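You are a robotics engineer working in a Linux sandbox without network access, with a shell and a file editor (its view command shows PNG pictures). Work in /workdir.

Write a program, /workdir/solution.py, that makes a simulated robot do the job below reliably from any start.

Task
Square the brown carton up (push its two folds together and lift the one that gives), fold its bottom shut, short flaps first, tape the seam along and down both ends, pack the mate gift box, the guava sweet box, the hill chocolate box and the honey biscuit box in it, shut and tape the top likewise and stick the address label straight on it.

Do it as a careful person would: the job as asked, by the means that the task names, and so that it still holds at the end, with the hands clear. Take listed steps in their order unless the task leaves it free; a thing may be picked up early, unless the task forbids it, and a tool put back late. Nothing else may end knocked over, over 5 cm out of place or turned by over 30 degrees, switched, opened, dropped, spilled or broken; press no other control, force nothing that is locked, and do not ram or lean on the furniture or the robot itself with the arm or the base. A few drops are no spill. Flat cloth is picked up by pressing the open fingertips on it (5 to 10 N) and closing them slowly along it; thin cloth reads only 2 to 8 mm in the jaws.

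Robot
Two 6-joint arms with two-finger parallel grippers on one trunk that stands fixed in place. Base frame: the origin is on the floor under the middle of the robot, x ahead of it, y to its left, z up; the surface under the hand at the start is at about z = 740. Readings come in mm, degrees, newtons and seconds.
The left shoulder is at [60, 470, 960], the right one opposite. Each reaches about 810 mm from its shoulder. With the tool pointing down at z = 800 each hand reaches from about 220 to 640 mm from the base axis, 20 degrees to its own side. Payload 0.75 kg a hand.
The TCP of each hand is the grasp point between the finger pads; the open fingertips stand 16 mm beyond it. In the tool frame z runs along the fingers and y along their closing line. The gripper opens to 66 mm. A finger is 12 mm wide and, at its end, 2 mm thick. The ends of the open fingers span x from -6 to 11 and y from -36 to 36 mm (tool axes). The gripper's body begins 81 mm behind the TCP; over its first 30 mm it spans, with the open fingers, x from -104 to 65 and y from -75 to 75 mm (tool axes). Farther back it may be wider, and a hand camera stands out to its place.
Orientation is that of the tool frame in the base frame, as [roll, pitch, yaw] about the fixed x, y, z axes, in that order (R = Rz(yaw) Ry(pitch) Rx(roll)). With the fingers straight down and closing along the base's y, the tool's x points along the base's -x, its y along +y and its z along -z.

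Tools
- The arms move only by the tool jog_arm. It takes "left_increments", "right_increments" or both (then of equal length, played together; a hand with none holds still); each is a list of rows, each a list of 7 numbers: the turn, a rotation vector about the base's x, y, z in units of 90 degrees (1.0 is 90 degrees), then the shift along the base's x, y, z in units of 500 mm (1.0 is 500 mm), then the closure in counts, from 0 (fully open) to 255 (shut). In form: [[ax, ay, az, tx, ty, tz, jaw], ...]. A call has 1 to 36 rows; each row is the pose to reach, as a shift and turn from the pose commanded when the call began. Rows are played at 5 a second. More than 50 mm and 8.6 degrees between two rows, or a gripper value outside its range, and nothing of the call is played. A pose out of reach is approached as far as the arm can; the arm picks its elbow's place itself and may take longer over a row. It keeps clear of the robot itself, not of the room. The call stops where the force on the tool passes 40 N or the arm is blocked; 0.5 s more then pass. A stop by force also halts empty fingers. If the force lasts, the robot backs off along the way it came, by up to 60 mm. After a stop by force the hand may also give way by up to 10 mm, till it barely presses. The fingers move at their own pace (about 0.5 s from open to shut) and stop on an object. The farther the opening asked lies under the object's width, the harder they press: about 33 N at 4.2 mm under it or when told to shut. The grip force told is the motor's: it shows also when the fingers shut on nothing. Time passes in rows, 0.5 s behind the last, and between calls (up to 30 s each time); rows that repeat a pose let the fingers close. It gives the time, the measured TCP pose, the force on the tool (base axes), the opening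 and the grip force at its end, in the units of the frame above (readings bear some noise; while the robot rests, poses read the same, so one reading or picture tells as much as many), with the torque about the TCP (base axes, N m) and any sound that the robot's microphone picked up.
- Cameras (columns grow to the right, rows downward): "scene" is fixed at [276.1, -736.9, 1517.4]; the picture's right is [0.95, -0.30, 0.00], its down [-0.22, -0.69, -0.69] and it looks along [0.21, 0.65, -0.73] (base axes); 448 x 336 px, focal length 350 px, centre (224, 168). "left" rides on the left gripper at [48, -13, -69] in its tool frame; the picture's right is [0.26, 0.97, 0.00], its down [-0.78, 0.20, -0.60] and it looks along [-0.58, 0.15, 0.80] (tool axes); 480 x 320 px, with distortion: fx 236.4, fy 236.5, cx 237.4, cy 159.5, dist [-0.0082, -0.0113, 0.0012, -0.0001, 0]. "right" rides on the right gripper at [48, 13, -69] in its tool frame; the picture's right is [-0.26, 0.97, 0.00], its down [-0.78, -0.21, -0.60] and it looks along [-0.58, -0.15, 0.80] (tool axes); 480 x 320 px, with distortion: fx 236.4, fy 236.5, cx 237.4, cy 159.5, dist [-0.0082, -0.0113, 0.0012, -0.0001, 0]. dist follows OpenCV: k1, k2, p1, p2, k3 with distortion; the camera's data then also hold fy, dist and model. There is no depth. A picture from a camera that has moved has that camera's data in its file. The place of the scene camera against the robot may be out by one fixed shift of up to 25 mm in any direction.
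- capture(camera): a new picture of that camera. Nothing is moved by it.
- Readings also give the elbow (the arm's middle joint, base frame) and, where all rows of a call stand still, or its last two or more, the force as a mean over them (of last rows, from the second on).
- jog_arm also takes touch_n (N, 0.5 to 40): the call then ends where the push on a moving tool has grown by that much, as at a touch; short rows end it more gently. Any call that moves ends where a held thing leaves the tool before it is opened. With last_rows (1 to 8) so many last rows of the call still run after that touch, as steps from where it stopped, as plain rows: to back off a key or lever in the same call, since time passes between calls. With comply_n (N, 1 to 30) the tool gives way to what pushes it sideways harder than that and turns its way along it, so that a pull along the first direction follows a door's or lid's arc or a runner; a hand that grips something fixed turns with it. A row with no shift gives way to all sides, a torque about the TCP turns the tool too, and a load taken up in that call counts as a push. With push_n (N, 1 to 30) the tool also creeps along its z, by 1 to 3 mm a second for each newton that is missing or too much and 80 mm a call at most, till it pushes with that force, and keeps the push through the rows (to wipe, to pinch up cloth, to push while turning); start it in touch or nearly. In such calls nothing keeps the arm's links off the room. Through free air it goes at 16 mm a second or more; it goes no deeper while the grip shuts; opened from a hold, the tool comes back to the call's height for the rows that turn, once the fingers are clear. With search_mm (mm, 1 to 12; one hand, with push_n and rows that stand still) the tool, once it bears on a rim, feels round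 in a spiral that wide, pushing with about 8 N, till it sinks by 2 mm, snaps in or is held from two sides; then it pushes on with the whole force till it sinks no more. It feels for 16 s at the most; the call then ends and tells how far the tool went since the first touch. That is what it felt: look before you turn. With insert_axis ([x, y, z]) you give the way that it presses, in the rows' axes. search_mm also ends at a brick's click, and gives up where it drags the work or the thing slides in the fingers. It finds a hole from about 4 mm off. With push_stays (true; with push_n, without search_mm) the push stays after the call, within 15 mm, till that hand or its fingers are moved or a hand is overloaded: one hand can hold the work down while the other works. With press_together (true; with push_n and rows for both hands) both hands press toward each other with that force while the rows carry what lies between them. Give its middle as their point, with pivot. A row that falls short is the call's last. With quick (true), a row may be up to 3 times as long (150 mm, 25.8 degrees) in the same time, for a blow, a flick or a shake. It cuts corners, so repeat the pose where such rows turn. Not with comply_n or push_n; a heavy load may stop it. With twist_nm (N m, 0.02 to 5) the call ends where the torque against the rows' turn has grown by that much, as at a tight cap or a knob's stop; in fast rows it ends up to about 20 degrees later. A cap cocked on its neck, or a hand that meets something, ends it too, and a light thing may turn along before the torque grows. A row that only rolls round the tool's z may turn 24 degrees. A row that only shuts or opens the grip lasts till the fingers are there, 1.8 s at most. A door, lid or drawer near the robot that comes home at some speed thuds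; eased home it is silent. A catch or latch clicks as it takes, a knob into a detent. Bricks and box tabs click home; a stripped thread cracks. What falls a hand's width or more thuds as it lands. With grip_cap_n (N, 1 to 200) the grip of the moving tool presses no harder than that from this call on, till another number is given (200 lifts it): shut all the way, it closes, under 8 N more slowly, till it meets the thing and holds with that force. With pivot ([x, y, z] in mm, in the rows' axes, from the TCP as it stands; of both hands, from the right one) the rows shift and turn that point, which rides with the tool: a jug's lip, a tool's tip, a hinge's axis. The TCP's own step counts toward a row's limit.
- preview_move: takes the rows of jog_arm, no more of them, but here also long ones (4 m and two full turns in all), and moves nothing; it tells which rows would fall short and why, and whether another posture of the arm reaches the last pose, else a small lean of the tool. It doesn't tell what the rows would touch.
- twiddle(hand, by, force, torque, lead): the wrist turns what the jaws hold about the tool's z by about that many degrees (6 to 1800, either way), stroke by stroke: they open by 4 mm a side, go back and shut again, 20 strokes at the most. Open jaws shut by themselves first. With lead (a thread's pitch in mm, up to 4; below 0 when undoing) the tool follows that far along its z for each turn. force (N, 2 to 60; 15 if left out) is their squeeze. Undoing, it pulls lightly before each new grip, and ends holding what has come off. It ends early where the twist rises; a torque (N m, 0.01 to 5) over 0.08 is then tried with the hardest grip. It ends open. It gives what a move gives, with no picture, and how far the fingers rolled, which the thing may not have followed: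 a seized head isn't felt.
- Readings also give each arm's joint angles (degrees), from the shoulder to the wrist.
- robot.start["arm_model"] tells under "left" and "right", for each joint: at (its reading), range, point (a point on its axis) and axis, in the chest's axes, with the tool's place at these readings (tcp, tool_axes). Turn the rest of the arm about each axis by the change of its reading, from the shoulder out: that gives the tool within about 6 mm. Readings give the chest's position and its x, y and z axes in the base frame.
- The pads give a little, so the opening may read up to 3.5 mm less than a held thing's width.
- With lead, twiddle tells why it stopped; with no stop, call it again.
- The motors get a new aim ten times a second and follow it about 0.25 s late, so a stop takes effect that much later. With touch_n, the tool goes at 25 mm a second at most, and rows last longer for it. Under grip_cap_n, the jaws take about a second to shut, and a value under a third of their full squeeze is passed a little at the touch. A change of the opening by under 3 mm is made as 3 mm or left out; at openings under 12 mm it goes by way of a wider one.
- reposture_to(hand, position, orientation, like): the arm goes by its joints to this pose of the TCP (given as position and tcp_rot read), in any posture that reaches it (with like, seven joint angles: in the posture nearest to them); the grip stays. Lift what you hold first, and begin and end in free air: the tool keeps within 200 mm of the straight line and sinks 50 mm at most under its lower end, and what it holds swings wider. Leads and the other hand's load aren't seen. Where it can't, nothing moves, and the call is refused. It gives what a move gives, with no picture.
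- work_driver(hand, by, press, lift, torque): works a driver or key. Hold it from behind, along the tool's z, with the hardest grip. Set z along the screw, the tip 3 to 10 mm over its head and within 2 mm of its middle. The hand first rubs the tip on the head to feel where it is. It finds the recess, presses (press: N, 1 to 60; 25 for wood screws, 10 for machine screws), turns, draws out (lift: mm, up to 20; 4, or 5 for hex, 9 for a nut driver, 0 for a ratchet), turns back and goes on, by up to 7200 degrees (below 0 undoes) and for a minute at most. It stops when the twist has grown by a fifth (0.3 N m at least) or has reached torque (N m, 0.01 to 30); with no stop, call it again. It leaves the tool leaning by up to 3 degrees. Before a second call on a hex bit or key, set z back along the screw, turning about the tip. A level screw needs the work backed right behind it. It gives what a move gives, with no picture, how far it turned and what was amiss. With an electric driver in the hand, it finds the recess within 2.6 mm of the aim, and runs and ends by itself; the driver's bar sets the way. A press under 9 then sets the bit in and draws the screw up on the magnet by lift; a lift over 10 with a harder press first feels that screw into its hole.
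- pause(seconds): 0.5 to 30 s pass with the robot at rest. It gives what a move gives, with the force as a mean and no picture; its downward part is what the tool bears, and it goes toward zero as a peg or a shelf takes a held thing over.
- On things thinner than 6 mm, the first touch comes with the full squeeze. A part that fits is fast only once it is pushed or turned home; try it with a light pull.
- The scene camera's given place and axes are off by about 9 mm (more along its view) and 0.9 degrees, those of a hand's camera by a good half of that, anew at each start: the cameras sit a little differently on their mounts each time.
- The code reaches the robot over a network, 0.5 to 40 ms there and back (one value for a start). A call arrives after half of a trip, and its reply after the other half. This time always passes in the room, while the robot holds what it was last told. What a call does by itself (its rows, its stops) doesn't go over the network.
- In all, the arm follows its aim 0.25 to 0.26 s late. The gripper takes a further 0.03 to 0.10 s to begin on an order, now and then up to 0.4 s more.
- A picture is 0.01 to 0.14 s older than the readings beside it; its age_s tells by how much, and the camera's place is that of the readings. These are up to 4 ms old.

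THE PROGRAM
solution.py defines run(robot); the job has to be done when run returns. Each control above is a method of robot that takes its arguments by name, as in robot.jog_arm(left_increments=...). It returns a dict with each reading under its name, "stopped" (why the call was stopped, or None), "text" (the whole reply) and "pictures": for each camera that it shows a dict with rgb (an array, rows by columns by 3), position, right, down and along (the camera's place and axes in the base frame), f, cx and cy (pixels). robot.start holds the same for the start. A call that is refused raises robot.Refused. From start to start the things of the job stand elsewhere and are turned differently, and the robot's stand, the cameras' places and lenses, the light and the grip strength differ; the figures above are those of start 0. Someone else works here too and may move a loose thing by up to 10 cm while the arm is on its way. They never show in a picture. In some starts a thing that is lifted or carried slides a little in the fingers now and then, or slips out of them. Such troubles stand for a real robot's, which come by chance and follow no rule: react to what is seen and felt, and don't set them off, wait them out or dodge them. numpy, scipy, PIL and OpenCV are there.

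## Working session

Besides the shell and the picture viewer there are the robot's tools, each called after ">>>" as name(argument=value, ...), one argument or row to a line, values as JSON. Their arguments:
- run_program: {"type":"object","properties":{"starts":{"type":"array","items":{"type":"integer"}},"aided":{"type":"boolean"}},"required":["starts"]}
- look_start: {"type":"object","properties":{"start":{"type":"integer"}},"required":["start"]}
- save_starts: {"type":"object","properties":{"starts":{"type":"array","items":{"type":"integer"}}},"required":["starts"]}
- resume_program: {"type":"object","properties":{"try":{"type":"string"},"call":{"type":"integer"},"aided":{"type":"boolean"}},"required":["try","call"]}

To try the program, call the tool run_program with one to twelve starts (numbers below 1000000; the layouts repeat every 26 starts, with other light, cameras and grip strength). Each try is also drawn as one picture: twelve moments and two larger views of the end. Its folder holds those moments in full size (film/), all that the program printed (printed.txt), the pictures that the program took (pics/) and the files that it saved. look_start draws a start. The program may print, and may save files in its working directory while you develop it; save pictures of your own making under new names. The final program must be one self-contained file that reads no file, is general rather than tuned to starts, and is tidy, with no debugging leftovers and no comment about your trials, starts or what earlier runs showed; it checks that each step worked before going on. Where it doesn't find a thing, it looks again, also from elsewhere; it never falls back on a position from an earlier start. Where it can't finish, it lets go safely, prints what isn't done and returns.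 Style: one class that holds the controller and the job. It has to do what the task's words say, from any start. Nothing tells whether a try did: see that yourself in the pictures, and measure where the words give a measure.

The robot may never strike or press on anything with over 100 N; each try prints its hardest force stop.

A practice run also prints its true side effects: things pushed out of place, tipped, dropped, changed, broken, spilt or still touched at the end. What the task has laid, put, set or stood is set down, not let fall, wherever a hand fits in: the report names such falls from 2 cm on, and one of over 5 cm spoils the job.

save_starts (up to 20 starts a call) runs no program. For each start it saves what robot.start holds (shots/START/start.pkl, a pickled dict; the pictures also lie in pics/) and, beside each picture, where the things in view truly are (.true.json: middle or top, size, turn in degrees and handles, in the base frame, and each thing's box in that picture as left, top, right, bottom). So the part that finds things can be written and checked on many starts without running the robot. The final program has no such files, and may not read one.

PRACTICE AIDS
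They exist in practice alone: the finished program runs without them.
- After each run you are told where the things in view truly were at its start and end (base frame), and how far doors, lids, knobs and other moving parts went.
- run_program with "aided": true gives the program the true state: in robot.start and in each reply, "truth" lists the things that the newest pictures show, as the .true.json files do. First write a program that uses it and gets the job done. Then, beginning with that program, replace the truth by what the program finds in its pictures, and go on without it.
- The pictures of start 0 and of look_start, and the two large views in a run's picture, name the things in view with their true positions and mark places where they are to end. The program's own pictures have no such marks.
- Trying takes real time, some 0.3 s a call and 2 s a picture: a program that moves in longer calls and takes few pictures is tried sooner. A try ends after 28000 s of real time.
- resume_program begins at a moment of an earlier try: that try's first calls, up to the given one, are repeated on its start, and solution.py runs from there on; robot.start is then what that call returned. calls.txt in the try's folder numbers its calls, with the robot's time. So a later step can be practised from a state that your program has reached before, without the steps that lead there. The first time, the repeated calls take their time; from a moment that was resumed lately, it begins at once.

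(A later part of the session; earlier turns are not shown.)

```bash
cd /workdir; cat src/g_tape.py; cat devrun.py; cat solution.py
```

```text
    # Taping

    def on_handle(self, up, opening):
        """The right hand on the handle of the gun where it lies."""
        frame = turn(Z * self.gun[2])
        return vec(*self.gun[:2], TABLE + 29 + up) + frame @ HANDLE, frame @ turn(Y * -36) @ turn(X * 180), opening

    def rolling(self, distance, up, tilt, aside=0):
        """The right hand with the gun's roller at a place by the seam, and its handle raised by `tilt`."""
        middle, along, across = self.frame()
        frame = np.column_stack([-along * cos(tilt) - Z * sin(tilt), Z * cos(tilt) - along * sin(tilt), -across])
        roller = middle + distance * along + aside * across + (up + 2) * Z
        return roller + frame @ (GUN_GRIP - ROLLER), frame @ GUN_SAG, 0

    def take_gun(self, near):
        """Looks closely at the gun and lifts it, at first with a light grip, so that it sags as far as it ever will."""
        for _ in range(6):
            if self.gun is None:
                self.search(RIGHT, 'tape gun', lambda views: self.seek_gun(views, self.cells[..., 1] < near[1] + 280), near)
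            before = self.gun
            self.travel({RIGHT: [self.on_handle(140, OPEN)]})
            if not self.seek_gun([self.look(RIGHT)], np.linalg.norm(self.cells[..., :2] - before[:2], axis=2) < 240):
                self.gun = None
            elif norm(self.gun[:2] - before[:2]) < 25 and abs(wrap(self.gun[2] - before[2])) < 12:
                self.go(RIGHT, self.on_handle(42, 56))
                self.settle([RIGHT])
                self.go(RIGHT, self.on_handle(0, 56), step=15)
                self.settle([RIGHT], tries=1)
                self.grip([RIGHT], 0, grip_cap_n=20)
                lifted = self.holds(RIGHT, 23, 3) and not self.go(RIGHT, *(self.on_handle(up, 0) for up in (10, 22, 36, 52, 70, 95, 120, 145, 170)))
                self.grip([RIGHT], 0, grip_cap_n=200)
                if lifted:
                    self.load[RIGHT] = (GUN_HULL - GUN_GRIP) @ GUN_SAG
                    del self.obstacles['gun']
                    return
                self.go(RIGHT, self.on_handle(0, 0), self.on_handle(0, 56), self.on_handle(60, 56), step=15)
        raise RuntimeError('the tape gun is not to be gripped')

    def has_gun(self, stop=None):
        if stop == 'slip' or not self.holds(RIGHT, 25, 8):
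            self.load[RIGHT] = np.zeros((0, 3))
        return len(self.load[RIGHT]) > 0

    def bring_gun(self, pose, left):
        """Carries the gun to a pose, and the left hand to another; if it has slipped out, it is picked up again."""
        for _ in range(3):
            if not self.has_gun():
                self.gun, near = None, self.tips(RIGHT)
                self.go(RIGHT, shifted(self.goal[RIGHT], 50 * Z, OPEN))
                self.travel({LEFT: [self.resting(LEFT)]})
                self.take_gun(near)
            if self.has_gun(self.travel({RIGHT: [pose], LEFT: [left]}, step=55, swing=12)):
                return
        raise RuntimeError('the tape gun keeps slipping out')

    def put_gun(self):
        for _ in range(3):
            self.gun = self.gun_home
            self.bring_gun(self.on_handle(170, 0), self.resting(LEFT))
            self.gun = self.gun_home
            if self.has_gun(self.go(RIGHT, self.on_handle(75, 0))):
                break
        self.go(RIGHT, self.on_handle(0, 0), step=12, hold=1)
        self.load[RIGHT] = np.zeros((0, 3))
        self.grip([RIGHT], 56)
        self.go(RIGHT, self.on_handle(110, 56), step=28)
        self.obstacles['gun'] = block((*self.gun[:2], TABLE), self.gun[2], (307, 125, 58))

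    def astride(self, up):
        """The left hand with a fingertip on each long flap."""
        middle, along, _ = self.frame()
        return tips_at(middle + 62 * along + (up + 2) * Z, leaning(-along, (along, 38)), OPEN)

    def beside_seam(self, up):
        """The left hand with both fingertips on the back flap, clear of the tape."""
        middle, along, across = self.frame()
        return tips_at(middle + 20 * along + 70 * across + (up + 2) * Z, leaning(across, (across, 45)), 56)

    def roll(self, *way, step=10, **options):
        """Takes the gun through places as `rolling` has them; returns the sounds that it made."""
        self.heard = ''
        if self.has_gun():
            self.has_gun(self.go(RIGHT, *(self.rolling(*place) for place in way), step=step, swing=4, **options))
        return self.heard

    def start_tape(self, low):
        """Presses the roller on the far end till the tape is heard to run off. Returns where it is aimed, or None."""
        self.roll((-160, -10, 90), step=30)
        for aim in (-86, -76, -68):
            self.roll((-157, low, 95), step=30)
            self.roll((aim, low, 100, 6), hold=1)
            if 'rip' in self.roll((aim, low + 27, 100, 6), step=7):
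                return aim
            self.roll((-157, low + 27, 92), step=25)
        self.roll((-160, 0, 88), (-175, 30, 86, -60), step=25)
        return None

    def roll_along(self, aim):
        """Rolls over the far edge and along the seam, till the roller drops over the near edge. Returns where that was."""
        self.roll((aim, 0, 100, 6), (aim - 8, 12, 98, 5), (aim - 8, 21, 96, 4), (aim - 8, 8, 90, 2), (-62, 4, 66), step=8)
        self.go(LEFT, self.astride(15), shifted(self.astride(40), 40 * self.frame()[2]), self.beside_seam(35), swing=8)
        self.go(LEFT, self.beside_seam(-14), step=14)
        self.roll((-30, 2, 60, -3), (40, -2, 52, -3), (90, -5, 40, -3), (112, -5, 34, -3), step=14)
        level = self.lag(RIGHT)[2]
        for edge in range(122, 175, 7):
            self.roll((edge, -5, 32, -3), step=7)
            if self.lag(RIGHT)[2] > level + 5:
                break
        return edge

    def end_tape(self, edge, low):
        """Rolls down the near end, and raises the handle till the blade cuts. Returns whether it was heard to."""
        self.roll((edge, 0, 26), (edge - 4, 2, 22), (114, -1, 22), (105, -5, 22), (105, low, 22), step=7)
        cut = any('snap' in self.roll((105, low, tilt - 20), (108, low, tilt - 10), (120, low, tilt - 4), (140, low, tilt), step=7)
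                  for tilt in (54, 64))
        self.roll((165, -20, 58), (175, 10, 58), (175, 70, 58), (175, 70, 58, -100), step=25)
        return cut

    def lay_tape(self, tab):
        """Rolls tape up the far end, along the seam and down the near end, while the left hand holds the carton.

        Tape only takes where the roller bears hard on the card, so the roller is aimed well into the carton;
        the jaws and the joints give. Returns whether a strip was laid and cut."""
        self.bring_gun(self.rolling(-175, 30, 86, -60), self.astride(75))
        self.go(LEFT, self.astride(40), self.astride(-14), step=15)
        if self.tips(LEFT)[2] > self.carton.rim + 20:
            raise RuntimeError('the long flaps do not go down')
        aim = self.start_tape(15 - tab)
        laid = aim is not None and self.end_tape(self.roll_along(aim), 26 - tab)
        self.go(LEFT, shifted(self.goal[LEFT], 65 * Z))
        return laid

    def taped(self, view, start, end):
        """The share of a line that is orange in a view: as red as the card beside it, but less blue."""
        points = np.linspace(start, end, 20) + vec(0, -58, 58)[:, None, None] * self.frame()[2]
        line, *card = np.log(sample(view.rgb, self.project(view, points)) + 8)
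        red, _, blue = (line - np.median(np.vstack(card), 0)).T
        return ((red > -.3) & (red - blue > .2)).mean()

    def tape_seen(self):
        """The least share that is seen to be taped, of the seam and of the tab on the near end."""
        middle, along, across = self.frame()
        self.note_carton(self.carton.rim, (*self.carton.place, 0, 90, 90, 90, 90))
        self.travel({LEFT: [watching(LEFT, middle + 235 * along + 150 * across + 190 * Z, middle + 50 * along)]})
        view, c = self.look(LEFT), self.carton
        place = self.fit([view], lambda v: [('card', carton_shape(c.rim, *v, 0, *c.flaps))], c.place, (10, 10, 3), (10, 6, 4))[0]
        middle, along, _ = self.frame(place)
        end = middle + (HALF_LENGTH + 2) * along
        return min(self.taped(view, middle - 108 * along + 2 * Z, middle + 112 * along + 2 * Z), self.taped(view, end - 10 * Z, end - 30 * Z))

    def tape(self, tab):
        self.take_gun(vec(450, -520, TABLE))
        self.gun_home = self.gun
        taped = any(self.lay_tape(tab) and self.tape_seen() > share for share in (.87, .8, .6))
        self.put_gun()
        self.see_carton(self.overview(), (90, 90, 90, 90))
        if not taped:
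            raise RuntimeError('the tape does not lie all along the seam')
"""development wrapper: logging, checkpoints, resume"""
import sys,os,time,pickle,glob,traceback,re
sys.path.insert(0,'/workdir')
import numpy as np, cv2
import job
from job import *
np.set_printoptions(precision=1,suppress=True,linewidth=220)
LOG=open('log.txt','w'); REC=open('rec.pkl','wb')
def log(*a): print(*a,file=LOG,flush=True)
def say(*a): print(*a); log(*a)
class Link:
    more=None
    def __init__(s,robot,n=0): s.r=robot; s.start=robot.start; s.Refused=robot.Refused; s.n=n; s.truth={}; s.wall={}; s.fresh={}; s.note(robot.start)
    def note(s,r):
        s.fresh={t['name']:t for t in r.get('truth') or []}; s.truth.update(s.fresh)
    def __getattr__(s,name):
        def call(**kw):
            t=time.time(); r=getattr(s.r,name)(**kw); s.n+=1; s.wall[name]=s.wall.get(name,0)+time.time()-t; s.note(r); return r
        return call
    def brief(s):
        f=s.fresh; out=[]
        for k in ('brown carton','brown carton back wall'):
            if k in f: out.append('%s %s %s %s'%(k[13:] or 'front',f[k]['centre'],f[k].get('yaw',''),f[k].get('tilt','')))
        out+=['%s %.0f'%(''.join(w[0] for w in n.split()[2:]),t['now']) for n,t in sorted(f.items()) if 'now' in t]
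        if s.more: out+=['%s %s %s %s'%(k.split()[0],f[k]['centre'],f[k].get('yaw',''),f[k].get('tilt','')) for k in f if re.search(s.more,k)]
        return ' '.join(out)
def where():
    return '>'.join('%s:%d'%(f.name,f.lineno) for f in traceback.extract_stack() if f.filename.endswith('job.py') and f.name not in('go','move','grip','send','run'))[-60:]
class Dev(CartonJob):
    watch=()
    def send(self,rows,**o):
        r=super().send(rows,**o); w=where()
        extra=[l for l in self.now['text'].split('\n') if not l.startswith(('left_','right_','chest','time_s','left joints','right joints','stops so far','truth'))]
        log('#%d t%.0f %s rows %d'%(self.robot.n,self.now['time_s'],w,max(map(len,rows.values()))),*['| %s tips %s lag %s F %s w %.1f q %s'%(h[0],self.tips(h),self.lag(h),self.force(h),self.read(h)[2],self.joints(h).round().astype(int)) for h in rows],[e[:150] for e in extra] or '')
        if any(re.search(k,w) for k in self.watch): self.peek()
        elif self.robot.fresh and not w.startswith(('survey','make_room')): log('      T',self.robot.brief(),self.gunlog())
        for h in rows: pickle.dump((h,self.robot.n,self.command[h],self.joints(h),self.now[h+'_force'],self.now[h+'_moment'],r),REC); REC.flush()
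        return r
    def peek(self,cam='scene'):
        P=self.robot.capture(camera=cam)['pictures'][cam]; cv2.imwrite('p%03d.png'%self.robot.n,P['rgb'][...,::-1]); log('      P%d'%self.robot.n,self.robot.brief(),self.gunlog())
    def gunlog(self):
        T=self.robot.truth; g=self.robot.fresh.get('red tape gun')
        if not g or not len(self.load[RIGHT]) or self.gun_home is None or self.carton is None: return ''
        F=self.pose(RIGHT)[1]@GUN_SAG.T; o=self.pose(RIGHT)[0]-F@GUN_GRIP; gy=F[:,1]; gc=vec(*g['centre'])
        for _ in range(4): gx=unit(gc-vec(*g['handles'][0])-17*gy); gy=unit(gy-gx*(gx@gy))
        b=heading(self.carton.place[2]+wrap(T['brown carton']['yaw']+90-self.carton.place[2],180)); a=np.cross(Z,b); c=(vec(*T['brown carton']['centre'])+vec(*T['brown carton back wall']['centre']))/2; c[2]=self.carton.rim+2
        B=np.array([a,b,Z]); tilt=lambda x:yaw_of((-x@a,-x[2]))
        return 'roller %s tilt %.0f skew %s read %s %.0f'%(B@(gc+141.5*gx-50.5*gy-c),tilt(gx),57.3*(B@np.cross(gx,gy))[::2],B@(o+F@ROLLER-c),tilt(F[:,0]))
    def taped(self,view,a,b):
        r=super().taped(view,a,b); log('   taped %.2f'%r,view.n); return r
    def roll(self,*a,**k):
        r=super().roll(*a,**k)
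        if self.gunwatch: self.peek('right')
        log('      M %.2f w %.1f ff %.0f'%(vec(*self.now['right_moment'])@self.frame()[2],self.read(RIGHT)[2],self.now['right_finger_force'])); return r
    gunwatch=False
    def tape(self,tab):
        try: super().tape(tab)
        finally:
            if not len(self.load[RIGHT]):
                m,a,b=self.frame(); self.travel({RIGHT:[watching(RIGHT,m-215*a-190*b+130*Z,m-90*a-20*Z)]}); self.peek('right'); os.rename('p%03d.png'%self.robot.n,'far%d.png'%tab); self.travel({RIGHT:[self.resting(RIGHT)]})
    def view_of(self,hand,shot,joints,pose):
        pickle.dump(dict(hand=hand,shot=shot,joints=joints,pose=pose,truth=self.robot.fresh,fault=self.fault,tint=dict(self.table_tint)),open('v%03d.pkl'%self.robot.n,'wb'))
        v=super().view_of(hand,shot,joints,pose); v.n=self.robot.n; log('#%d look'%v.n,hand,where(),self.robot.brief()); return v
    def fit(self,views,model,guess,*a,**k):
        r=super().fit(views,model,guess,*a,**k); log('   fit',where(),vec(*guess),'->',r[0],'sd',r[1],'agree %.2f'%r[2])
        for v in views:
            if not hasattr(v,'im'): v.im=cv2.resize(np.uint8(v.rgb[...,::-1]),None,fx=1.5,fy=1.5)
            if len(views)>2 and (len(guess)<7 and k.get('calibrate') or len(guess)==4): continue
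            for c,F in model(r[0]): cv2.polylines(v.im,[np.int32(np.clip(q*1.5+.25,-3000,3000)*8) for q in self.project(v,F)],True,(255,255,0) if r[2]>.6 else (255,0,255),1,cv2.LINE_AA,3)
            cv2.imwrite('f%03d.png'%v.n,v.im)
        return r
def startno(): return int(os.getcwd().split('start')[-1])
def main(robot,src=None,first=0,last=99,watch=(),cls=Dev,extra=None,skip=()):
    """src: run whose checkpoint before step `first` is taken up"""
    link=Link(robot); j=cls(link); j.watch=watch
    if src is not None:
        n,state=pickle.load(open(glob.glob('/workdir/runs/%03d_start%d/ck%02d.pkl'%(src,startno(),first))[0],'rb')); j.__dict__.update(state); link.n=n; j.watch=watch
    t0=time.time(); steps=j.steps()
    def check(k):
        pickle.dump((link.n,{a:b for a,b in j.__dict__.items() if a!='robot'}|{'now':{a:b for a,b in j.now.items() if a not in('pictures','truth')}}),open('ck%02d.pkl'%k,'wb'))
    try:
        for k in range(first,min(last+1,len(steps))):
            if k in skip: continue
            check(k); link.more={1:'box',2:'box',8:'box',12:'address'}.get(k); say('== step %d %s: call %d, sim %.0f, wall %.0f'%(k,steps[k][0],link.n,j.now['time_s'],time.time()-t0)); steps[k][1]()
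        check(k+1); say('== end: call %d, sim %.0f, wall %.0f'%(link.n,j.now['time_s'],time.time()-t0),{a:round(b) for a,b in link.wall.items()})
        if extra: extra(j)
    except Exception as e:
        say('FAILED at call',link.n,traceback.format_exc()[-700:]); j.peek()
    return j
import sys; sys.path.insert(0,'/workdir'); from devrun import *
def run(robot): main(robot)
```

```bash
cd /workdir; cat src/c_see.py src/d_start.py
```

```text
    # Seeing

    def look(self, hand):
        """A picture from a hand's camera, with a mask for each colour."""
        reply = self.robot.capture(camera=hand)
        return self.view_of(hand, reply['pictures'][hand], self.joints(hand), self.read(hand))

    def view_of(self, hand, shot, joints, pose):
        lens = np.array([[shot['f'], 0, shot['cx']], [0, shot.get('fy', shot['f']), shot['cy']], [0, 0, 1]])
        rgb = cv2.undistort(shot['rgb'], lens, vec(*shot.get('dist', [0] * 5))).astype(np.float32)
        view = SimpleNamespace(hand=hand, lens=lens, rgb=rgb, joints=joints, eye=vec(*shot['position']),
                               axes=np.column_stack([shot['right'], shot['down'], shot['along']]))
        fingers = np.zeros(rgb.shape[:2], np.uint8)
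        for side in (-1, 1):
            corners = [vec(x * (8 + .325 * d), side * (pose[2] / 2 - 2 + y * (6 + .46 * d)), FINGERTIP + 2 - d)
                       for d in (0, 72) for x in (-1, 1) for y in (0, 1)]
            pixels = self.project(view, corners @ pose[1].T + pose[0], np.zeros(15))
            cv2.fillConvexPoly(fingers, cv2.convexHull(pixels.astype(np.int32)), 1)
        scene = rgb[..., 1][(fingers == 0) & (rgb.min(2) < 190)]
        smooth = cv2.GaussianBlur(rgb, (0, 0), .7) * np.float32(np.clip(105 / np.median(scene), 1, 2.5))
        light = np.log(smooth + 8)
        tint = light[..., ::2] - light[..., 1:2]
        table = (np.abs(tint - self.table_tint[hand]).max(2) < .13) & (tint.max(2) < -.06) & (smooth[..., 1] > 50)
        if table.mean() > .05:
            self.table_tint[hand] = np.median(tint[table], 0)
        tint = tint - self.table_tint[hand].astype(np.float32)
        nearest = np.argmin([(tint[..., 0] - r) ** 2 + (tint[..., 1] - b) ** 2 for _, r, b in TINTS], 0)
        names = [name for name, _, _ in TINTS]
        nearest[(smooth.max(2) < 13) | (fingers > 0) & (smooth.max(2) < 90)] = names.index('grey')
        masks = {name: (np.array(names) == name)[nearest].astype(np.float32) for name in set(names)}
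        masks['white'] = masks['grey'] * (smooth.min(2) > 150)
        masks['hidden'] = cv2.morphologyEx(masks['grey'] - masks['white'], cv2.MORPH_OPEN, np.ones((4, 4)))
        for name, size in ('card', 5), ('white', 7), ('red', 7), ('purple', 7), ('yellow', 7), ('green', 11):
            solid = cv2.medianBlur(masks[name], 3)
            masks[name] = cv2.morphologyEx(solid, cv2.MORPH_CLOSE, cv2.getStructuringElement(cv2.MORPH_ELLIPSE, (size, size)))
        eye, frame = self.camera(view)
        rays = np.dstack([*np.mgrid[:rgb.shape[0], :rgb.shape[1]][::-1], np.ones(rgb.shape[:2])]) @ (frame @ np.linalg.inv(lens)).T
        floor = (eye[0] - TABLE_EDGE) * rays[..., 2] > (eye[2] - TABLE) * rays[..., 0]
        masks['unclear'] = np.maximum(masks['hidden'], floor)  # the floor has the colour of card
        view.masks = masks
        return view

    def camera(self, view, fault=None):
        """The true place and axes of the camera that took a view."""
        fault = self.fault[view.hand] if fault is None else fault
        read, tool, _ = forward(view.hand, view.joints)
        true, true_tool, _ = forward(view.hand, view.joints + fault[:6])
        eye = true + fault[6:9] + true_tool @ ((view.eye - read) @ tool + fault[9:12])
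        return eye, true_tool @ tool.T @ view.axes @ turn(fault[12:])

    def project(self, view, points, fault=None):
        eye, frame = self.camera(view, fault)
        rays = (points - eye) @ frame @ view.lens.T
        return rays[..., :2] / np.maximum(rays[..., 2:], 1)

    def floor_map(self, views, colour, height):
        """Per cell of the table: 1 where the views show the colour at that height, -1 where another, 0 if hidden."""
        votes, weights = 0, 1e-3
        for view in views:
            pixels = self.project(view, self.cells + Z * height)
            rays = self.cells + Z * height - view.eye
            seen = sample(1 - view.masks['hidden'] * (.7 if colour == 'white' else 1), pixels)
            seen = seen * (rays[..., 2] ** 2 / (rays ** 2).sum(2)) ** 2
            votes, weights = votes + seen * (2 * sample(view.masks[colour], pixels) - 1), weights + seen
        return (votes / (weights + .05)).astype(np.float32)

    def scan(self, views, colour, height, size, yaws, allowed=True):
        """Where a level rectangle of a colour fits best, as (x, y, yaw) and a score up to 1."""
        chart, best = self.floor_map(views, colour, height), (None, -1)
        half = int(np.hypot(*size) / 2 / CELL) + 6
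        grid = np.stack(np.mgrid[-half:half + 1, -half:half + 1], -1) * CELL
        for yaw in yaws:
            out = (np.abs(grid @ turn(Z * yaw)[:2, :2]) - vec(*size) / 2).max(2)
            inner, rim = out < 0, (out > 3) & (out < 22)
            score = cv2.filter2D(chart, -1, (.6 * inner / inner.sum() - .4 * rim / rim.sum()).astype(np.float32),
                                 borderType=cv2.BORDER_CONSTANT) * allowed
            if score.max() > best[1]:
                best = vec(*self.cells[np.unravel_index(score.argmax(), score.shape)][:2], yaw), score.max()
        return best

    def cover(self, views, shape, guess, strides):
        """Shifts a model of card until its silhouettes cover the card in the views."""
        charts = [cv2.resize((2 * v.masks['card'] - 1) * (1 - v.masks['unclear']), None, fx=.25, fy=.25, interpolation=cv2.INTER_AREA)
                  for v in views]

        def score(values):
            total = 0
            for view, chart in zip(views, charts):
                silhouette = np.zeros(chart.shape, np.uint8)
                for corners in np.clip(self.project(view, shape(values)) * 2, -8000, 8000).astype(np.int32):
                    cv2.fillConvexPoly(silhouette, corners, 1, shift=3)
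                total += (chart * silhouette).sum()
            return total

        best = vec(*guess)
        for scale, stride in itertools.product((4, 4, 4, 2, 2, 1, 1), np.diag(strides)[np.nonzero(strides)]):
            best = max((best, best + stride * scale, best - stride * scale), key=score)
        return best

    def edges(self, view, colour, quads, reach):
        """Seeks the colour's edge across the model's outline: which points, their normals and where it was found."""
        face, edge, share, normal = outline(self.project(view, quads), view.rgb.shape)
        if not len(face):
            return None
        start = self.project(view, quads[face, edge] * (1 - share[:, None]) + quads[face, (edge + 1) % 4] * share[:, None])
        steps = np.arange(-reach - 4, reach + 4.1, .5)
        lines = start[:, None] + steps[:, None] * normal[:, None]
        total = np.cumsum(sample(view.masks[colour], lines), 1)
        fall, where = (2 * total[:, 8:-8] - total[:, :-16] - total[:, 16:]) / 8, steps[8:-8] + .25
        best = np.argmax(fall - .25 * np.abs(where) / reach, 1)
        shades = sample(view.rgb, lines)
        slope = np.linalg.norm(shades[:, 2:] - shades[:, :-2], axis=2) ** 3 * (np.abs(steps[1:-1] - where[best, None]) < 1.8)
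        found = start + normal * (slope @ steps[1:-1] / (slope.sum(1) + 1e-9))[:, None]
        shown = 1 - view.masks['unclear' if colour == 'card' else 'hidden'] * (colour != 'white')
        good = (fall.max(1) > .55) & (sample(shown, (found + 4 * normal)[None])[0] > .5)
        open_view = sample(shown, (start + 4 * normal)[None])[0] > .5
        return SimpleNamespace(view=view, face=face[good], edge=edge[good], share=share[good, None],
                               normal=normal[good], found=found[good], expected=(open_view | good).sum())

    def fit(self, views, model, guess, spread, reaches=(14, 8, 4, 3), calibrate=False, play=2):
        """Fits a model, which gives (colour, quads) pairs, to the outlines in the views.

        With `calibrate` the arms' faults are fitted along with it. Returns the values, their
        uncertainty, and the share of the outline in view that agrees within `play` pixels."""
        n = len(guess)
        prior, spread = vec(*guess), vec(*spread)
        values = prior.copy()
        if calibrate:
            prior, spread = np.r_[prior, np.zeros(30)], np.r_[spread, FAULT_SPREAD, FAULT_SPREAD]
            values = np.r_[values, self.fault[LEFT], self.fault[RIGHT]]

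        def faults(v):
            return dict(zip(HANDS, v[n:].reshape(2, -1))) if calibrate else self.fault

        def misses(v):
            parts, fault, out = model(v[:n]), faults(v), []
            for k, m in marks:
                quads = parts[k][1]
                points = quads[m.face, m.edge] * (1 - m.share) + quads[m.face, (m.edge + 1) % 4] * m.share
                out.append(((self.project(m.view, points, fault[m.view.hand]) - m.found) * m.normal).sum(1))
            return np.concatenate(out)

        for reach in reaches:
            marks = [(k, self.edges(view, colour, quads, reach))
                     for view in views for k, (colour, quads) in enumerate(model(values[:n]))]
            marks = [(k, m) for k, m in marks if m]
            if sum(len(m.face) for _, m in marks) < 8:
                return values[:n], spread[:n], 0
            miss = left = misses(values)
            slope = np.array([misses(values + step) - miss for step in np.eye(len(values)) * .02]).T / .02
            for scale in (reach, reach / 2, reach / 4, reach / 4):
                weighted = slope.T / (1 + (left / scale) ** 2) / EDGE_NOISE ** 2
                information = weighted @ slope + np.diag(spread ** -2.0)
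                step = -np.linalg.solve(information, weighted @ miss + (values - prior) / spread ** 2)
                left = miss + slope @ step
            values = values + step
            self.fault = faults(values)
        agree = (np.abs(left) < play).sum() / sum(m.expected for _, m in marks)
        return values[:n], np.sqrt(np.diag(np.linalg.inv(information)))[:n], agree

    # Finding the things

    def survey(self):
        """Finds everything on the table, and learns from these pictures how the arms' readings err."""
        stations = {LEFT: [((290, 260, 1200), (430, 130), 0), ((300, 90, 1120), (400, -110), 60),
                           ((440, 200, 1110), (430, -20), -55), ((330, 330, 1130), (430, 260), -20),
                           ((340, 290, 1130), (270, 250), 0)],
                    RIGHT: [((290, -340, 1220), (430, -270), 0), ((400, -480, 1130), (410, -300), 55),
                            ((330, -190, 1130), (410, -230), -60), ((370, -540, 1130), (460, -520), 10),
                            ((360, -520, 1130), (290, -540), 10)]}
        views = []
        for station in zip(*stations.values()):
            self.travel({h: [watching(h, vec(*eye), vec(*target, TABLE), roll)]
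                         for h, (eye, target, roll) in zip(HANDS, station)})
            views += [self.look(h) for h in HANDS]
        self.study(views)

    def study(self, views):
        x, y = self.cells[..., 0], self.cells[..., 1]
        place, score = self.scan(views[1::2], 'card', 10, (410, 270), range(-135, -44, 5), x > 220)
        if score < .3:
            raise RuntimeError('the flat carton is not to be seen')
        guess = place - 205 * heading(place[2])
        self.flat, _, agree = self.fit(views, lambda v: [('card', flat_shape(*v))], guess, (50, 50, 10),
                                       (32, 20, 12, 6, 4), calibrate=True)
        if agree < .5:
            raise RuntimeError('the flat carton does not look as it should')
        table = cv2.morphologyEx((self.floor_map(views, 'table', 0) > .3).astype(np.uint8), cv2.MORPH_OPEN, np.ones((7, 7)))
        self.tabletop = cv2.fillConvexPoly(np.zeros_like(table), cv2.convexHull(cv2.findNonZero(table)), 1) > 0
        found = {name: self.seek_box(name, views, y > place[1]) for name in BOXES}
        found = {name: box for name, box in found.items() if box is not None}

        def model(v):
            return [('card', flat_shape(*v[:3]))] + [(BOXES[name][0], faces(*block((*w[:2], TABLE), w[2], BOXES[name][1])))
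                                                     for name, w in zip(found, v[3:].reshape(-1, 3))]

        guess = np.r_[self.flat, np.ravel([(*box.foot[:2], box.yaw) for box in found.values()])]
        values = self.fit(views, model, guess, (50, 50, 10) * (len(found) + 1), (6, 4, 3), calibrate=True)[0]
        self.flat = values[:3]
        for name, w in zip(found, values[3:].reshape(-1, 3)):
            self.note_box(name, SimpleNamespace(foot=vec(*w[:2], TABLE), yaw=w[2], size=BOXES[name][1]))
        self.seek_label(views)
        self.seek_gun(views, y < place[1])
        self.floor = self.floor_map(views, 'table', 0) > 0
        for box in found.values():
            self.floor |= np.hypot(x - box.foot[0], y - box.foot[1]) < 75
        self.floor &= self.tabletop
        self.keep_free = self.body(LEFT, self.at_folds(*self.flat_spot(-90))[LEFT])
        self.goal = {h: self.corrected(h, self.aim[h], 1) for h in HANDS}

    def seek_box(self, name, views, region=True, expected=None):
        """Looks for a box on the table: where it is expected, else anywhere, lying flat or on its side."""
        colour, (length, width, height) = BOXES[name]
        best = None, .62
        tries = [(expected.size, 0, (*expected.foot[:2], expected.yaw))] if expected else []
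        for size, handicap, place in tries + [((length, width, height), 0, None), ((length, height, width), .12, None)]:
            if place is None:
                place, score = self.scan(views, colour, size[2], size[:2], range(0, 180, 10), self.tabletop & region)
                if score < .4:
                    continue
            values, doubt, agree = self.fit(views, lambda v: [(colour, faces(*block(v[:3], v[3], size)))],
                                            (*place[:2], TABLE, place[2]), (20, 20, 1.5, 10), play=3)
            if agree - handicap > best[1] and doubt[:2].max() < 6:
                best = SimpleNamespace(foot=vec(*values[:2], TABLE), yaw=values[3], size=size), agree - handicap
            if best[1] > .8:
                break
        return best[0]

    def note_box(self, name, box):
        self.boxes[name], self.obstacles[name] = box, block(box.foot, box.yaw, box.size)

    def see_boxes(self, views):
        """Notes the boxes that have been moved since they were last seen."""
        for name in set(self.boxes) - set(self.packed):
            box = self.seek_box(name, views, self.cells[..., 1] > -200, self.boxes[name])
            if box and norm(box.foot - self.boxes[name].foot) > 12:
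                self.note_box(name, box)

    def seek_label(self, views):
        """Looks for the label on its feeder; its yaw points from its free end into the feeder."""
        place, score = self.scan(views, 'white', LABEL_HEIGHT, LABEL, range(-60, 61, 6),
                                 self.tabletop & (self.cells[..., 1] > self.flat[1] - 60))
        if score < .4:
            return False
        self.label = self.fit(views, lambda v: [('white', faces(*block((*v[:2], TABLE), v[2], (*LABEL, LABEL_HEIGHT)))[:1])],
                              place, (20, 20, 10), (8, 4, 3))[0]
        self.note_label()
        return True

    def note_label(self):
        foot, yaw = vec(*self.label[:2], TABLE), self.label[2]
        self.obstacles['feeder'] = block(foot + 26 * heading(yaw), yaw, (122, 120, LABEL_HEIGHT + 1))
        self.obstacles['label'] = block(foot + (LABEL_HEIGHT - 4) * Z, yaw, (*LABEL, 8))

    def seek_gun(self, views, region=True):
        """Looks for the tape gun on the table, by the red of its handle and hub."""
        handle, score = self.scan(views, 'red', 42, (116, 24), range(-90, 90, 6), self.tabletop & region)
        if score < .35:
            return False
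        chart = self.floor_map(views, 'red', 56) * self.tabletop

        def hub_seen(place):
            hub = place + turn(Z * place[2]) @ HUB
            return chart[np.linalg.norm(self.cells[..., :2] - hub[:2], axis=2) < 34].sum()

        guess = max((vec(*handle[:2], yaw) + turn(Z * yaw) @ vec(93, 17, 0) for yaw in (handle[2], handle[2] + 180)), key=hub_seen)
        values, _, agree = self.fit(views, lambda v: [('red', gun_shape(vec(*v[:2], TABLE + 29), turn(Z * v[2])))],
                                    guess, (25, 25, 10), (16, 8, 4, 3))
        if agree < .55:
            return False
        self.gun = values
        self.obstacles['gun'] = block((*values[:2], TABLE), values[2], (307, 125, 58))
        return True

    def search(self, hand, what, seek, near):
        """Looks from further and further places round `near` until seek(views) succeeds."""
        views = []
        for offset in (0, 0), (0, 160), (0, -160), (130, 0), (-130, -60), (-130, 120):
            target = vec(*(near[:2] + offset), TABLE)
            toward = unit((SHOULDER[hand] - target) * (1, 1, 0))
            poses = [watching(hand, target + toward * back + Z * 400, target) for back in range(40, 400, 40)]
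            poses = [p for p in poses if leeway(hand, p) > 5]
            if poses:
                self.repose(hand, poses[0], False)
                views.append(self.look(hand))
                if seek(views):
                    return
        raise RuntimeError(f'the {what} is not to be seen')

    # The boxes

    def box_grip(self, box, end, lean, offset=0, tilt=0):
        """The open jaws astride a box, with the camera toward one of its ends."""
        way = heading(box.yaw) * end
        height = max(box.size[2] - 18, 6 + OPEN / 2 * sin(abs(tilt)))
        return tips_at(box.foot + way * offset + Z * height, turn(way * tilt) @ leaning(way, (way, lean)), OPEN)

    def free_grip(self, hand, blocks, *grip, tilts=(0, 9, -9, 17, -17)):
        """Such a grip that the hand can reach, tilted sideways as little as it must be; else None."""
        for tilt in tilts:
            pose = self.box_grip(*grip, tilt)
            if (all(leeway(hand, p) > 3 for p in (pose, backed(pose, 50), raised(pose)))
                    and all(clearance(self.body(hand, p), blocks) > 4 for p in (pose, backed(pose, 50)))):
                return pose
        return None

    def packing_ends(self, name, box):
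        """The ends of a box with which the left hand can take it as it must for packing."""
        blocks = self.blocks(name, 'table', 'carton') + [block((*PACK_SPOT[:2], TABLE), PACK_SPOT[2], (200, 265, 195))]
        return [end for end in (1, -1) if self.free_grip(LEFT, blocks, box, end, *STACKS[name][1:])]

    def well_placed(self, name, box):
        shape = block(box.foot, box.yaw, box.size)
        return (faces(*shape)[..., 1].min() > max(105, self.flat[1] + 60) and clearance(self.keep_free, [shape]) > 14
                and bool(self.packing_ends(name, box)))

    def parking_plan(self, name, hand, suits, span):
        """A grip on a box, a free spot in a span of y that suits it, and the pose there."""
        box, blocks = self.boxes[name], self.blocks(name, 'table')
        grips = [(end, lean) for lean in (0, 15, -15, 28, -25, 38) for end in (1, -1)
                 if self.free_grip(hand, blocks, box, end, lean, 0)][:3]
        rim = np.array([(a, b, 0) for a in np.linspace(-.5, .5, 5) for b in (-.5, 0, .5)]) * box.size
        floor = cv2.erode(self.floor.astype(np.uint8), np.ones((7, 7)))
        spots = sorted(itertools.product(range(240, 640, 15), range(*span, 15), range(0, 180, 15)),
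                       key=lambda s: s[1] + .5 * abs(s[0] - 340) + .4 * abs(s[2] - 90))
        for gap, (x, y, yaw) in itertools.product((34, 24), spots if grips else ()):
            points = rim @ turn(Z * yaw).T + (x, y, TABLE + 10)
            cells = np.round((points - self.cells[0, 0])[:, :2] / CELL).astype(int)
            if (norm(vec(x, y, 0) - SHOULDER[hand] * (1, 1, 0)) > 720 or clearance(points, blocks) < gap
                    or not floor[tuple(np.minimum(cells, np.array(floor.shape) - 1).T)].all()):
                continue
            spot = SimpleNamespace(foot=vec(x, y, TABLE), yaw=yaw, size=box.size)
            for (end, lean), way in itertools.product(grips, (1, -1)) if suits(spot) else ():
                if place := self.free_grip(hand, blocks, spot, way, lean, 0, tilts=[0] if hand == LEFT else (0, 12, -12)):
                    return end, lean, spot, shifted(place, 0, 0)
        return None

    def find_box(self, name, hand=LEFT):
        def seek(views):
            box = self.seek_box(name, views, self.cells[..., 1] > -330)
            if box:
                self.note_box(name, box)
            return box

        self.search(hand, name, seek, self.boxes[name].foot if name in self.boxes else vec(400, 150, TABLE))

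    def take_box(self, hand, name, end, lean, offset=0):
        """Looks closely at a box and grips it. Returns False if it has to be planned anew."""
        box, blocks = self.boxes[name], self.blocks(name, 'table')
        grip = self.free_grip(hand, blocks, box, end, lean, offset) or self.box_grip(box, end, lean, offset)
        stations = [shifted(backed(grip, back), grip[1][:, 0] * aside + up * Z) for back, aside, up in ((105, 22, 0), (75, 0, 0), (40, 0, 45))]
        self.travel({hand: [max(stations, key=lambda p: min(leeway(hand, p), clearance(self.body(hand, p), blocks) - 5, 3))]})
        seen = self.seek_box(name, [self.look(hand)], np.linalg.norm(self.cells - box.foot, axis=2) < 150, box)
        if not seen:
            self.find_box(name, hand)
            return False
        seen.yaw = box.yaw + wrap(seen.yaw - box.yaw, 180)
        self.note_box(name, seen)
        if norm(seen.foot - box.foot) > 14 or abs(seen.yaw - box.yaw) > 10 or seen.size != box.size:
            return False
        twist = turn(Z * (seen.yaw - box.yaw))
        grip = seen.foot + twist @ (grip[0] - box.foot), twist @ grip[1], OPEN
        self.go(hand, backed(grip, 36))
        self.settle([hand])
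        self.go(hand, grip, step=15)
        if self.lag(hand) @ grip[1][:, 2] < 9:
            self.grip([hand], 0, grip_cap_n=14)
            if self.holds(hand, box.size[1] + 2, 7):
                upright = self.box_grip(seen, end, lean, offset)
                corners = faces(*self.obstacles.pop(name)).reshape(-1, 3)
                self.load[hand] = (corners - upright[0]) @ upright[1]
                return True
        self.go(hand, grip, backed(grip, 70), step=20, grip_cap_n=200)
        return False

    def carried(self, hand, name, stop):
        """Whether the box is still in the hand; if not, it is looked for where it fell."""
        if not stop and self.holds(hand, self.boxes[name].size[1] + 2, 7):
            return True
        self.load[hand] = np.zeros((0, 3))
        self.boxes[name].foot = vec(*self.tips(hand)[:2], TABLE)
        self.go(hand, backed(self.goal[hand], 40, OPEN), grip_cap_n=200)
        self.find_box(name, hand)
        return False

    def put_box(self, hand):
        self.grip([hand], OPEN, grip_cap_n=200)
        self.load[hand] = np.zeros((0, 3))

    def park(self, name, relay):
        """Tries to move a box out of the carton's way or, as a relay, to where the left hand reaches it well.

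        Returns False if there is no way to."""
        def handy(spot):
            return any(self.free_grip(LEFT, self.blocks(name, 'table'), spot, end, 0, 0) for end in (1, -1))

        hand = RIGHT if relay else LEFT
        plan = (self.parking_plan(name, hand, handy, (-90, 200)) if relay else
                self.parking_plan(name, hand, lambda spot: self.well_placed(name, spot), (150, 460)))
        if not plan:
            return False
        end, lean, spot, place = plan
        other = LEFT if relay else RIGHT
        if relay or self.goal[RIGHT][0][1] > -250:
            self.travel({other: [shifted(self.resting(other), -SIDE[other] * 120 * Y)]})
        if self.take_box(hand, name, end, lean):
            stop = self.travel({hand: [raised(self.goal[hand]), raised(place)]}, step=55, swing=14, hold=0)
            if self.carried(hand, name, stop) and self.carried(hand, name, self.go(hand, shifted(place, -2 * Z), step=20)):
                self.put_box(hand)
                self.go(hand, backed(place, 60, OPEN))
                self.note_box(name, spot)
        return True

    def make_room(self):
        """Moves the boxes that lie where the carton will be worked on; returns whether there were any to move."""
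        for name in BOXES:
            if name not in self.boxes:
                self.find_box(name)
        for moves in range(14):
            astray = sorted((n for n in BOXES if not self.well_placed(n, self.boxes[n])), key=lambda n: -self.boxes[n].foot[1])
            if not any(self.park(name, relay) for relay in (False, True) for name in astray):
                break
        if min(box.foot[1] for box in self.boxes.values()) < 120:
            raise RuntimeError('a box is in the way and cannot be moved')
        return moves > 0
```

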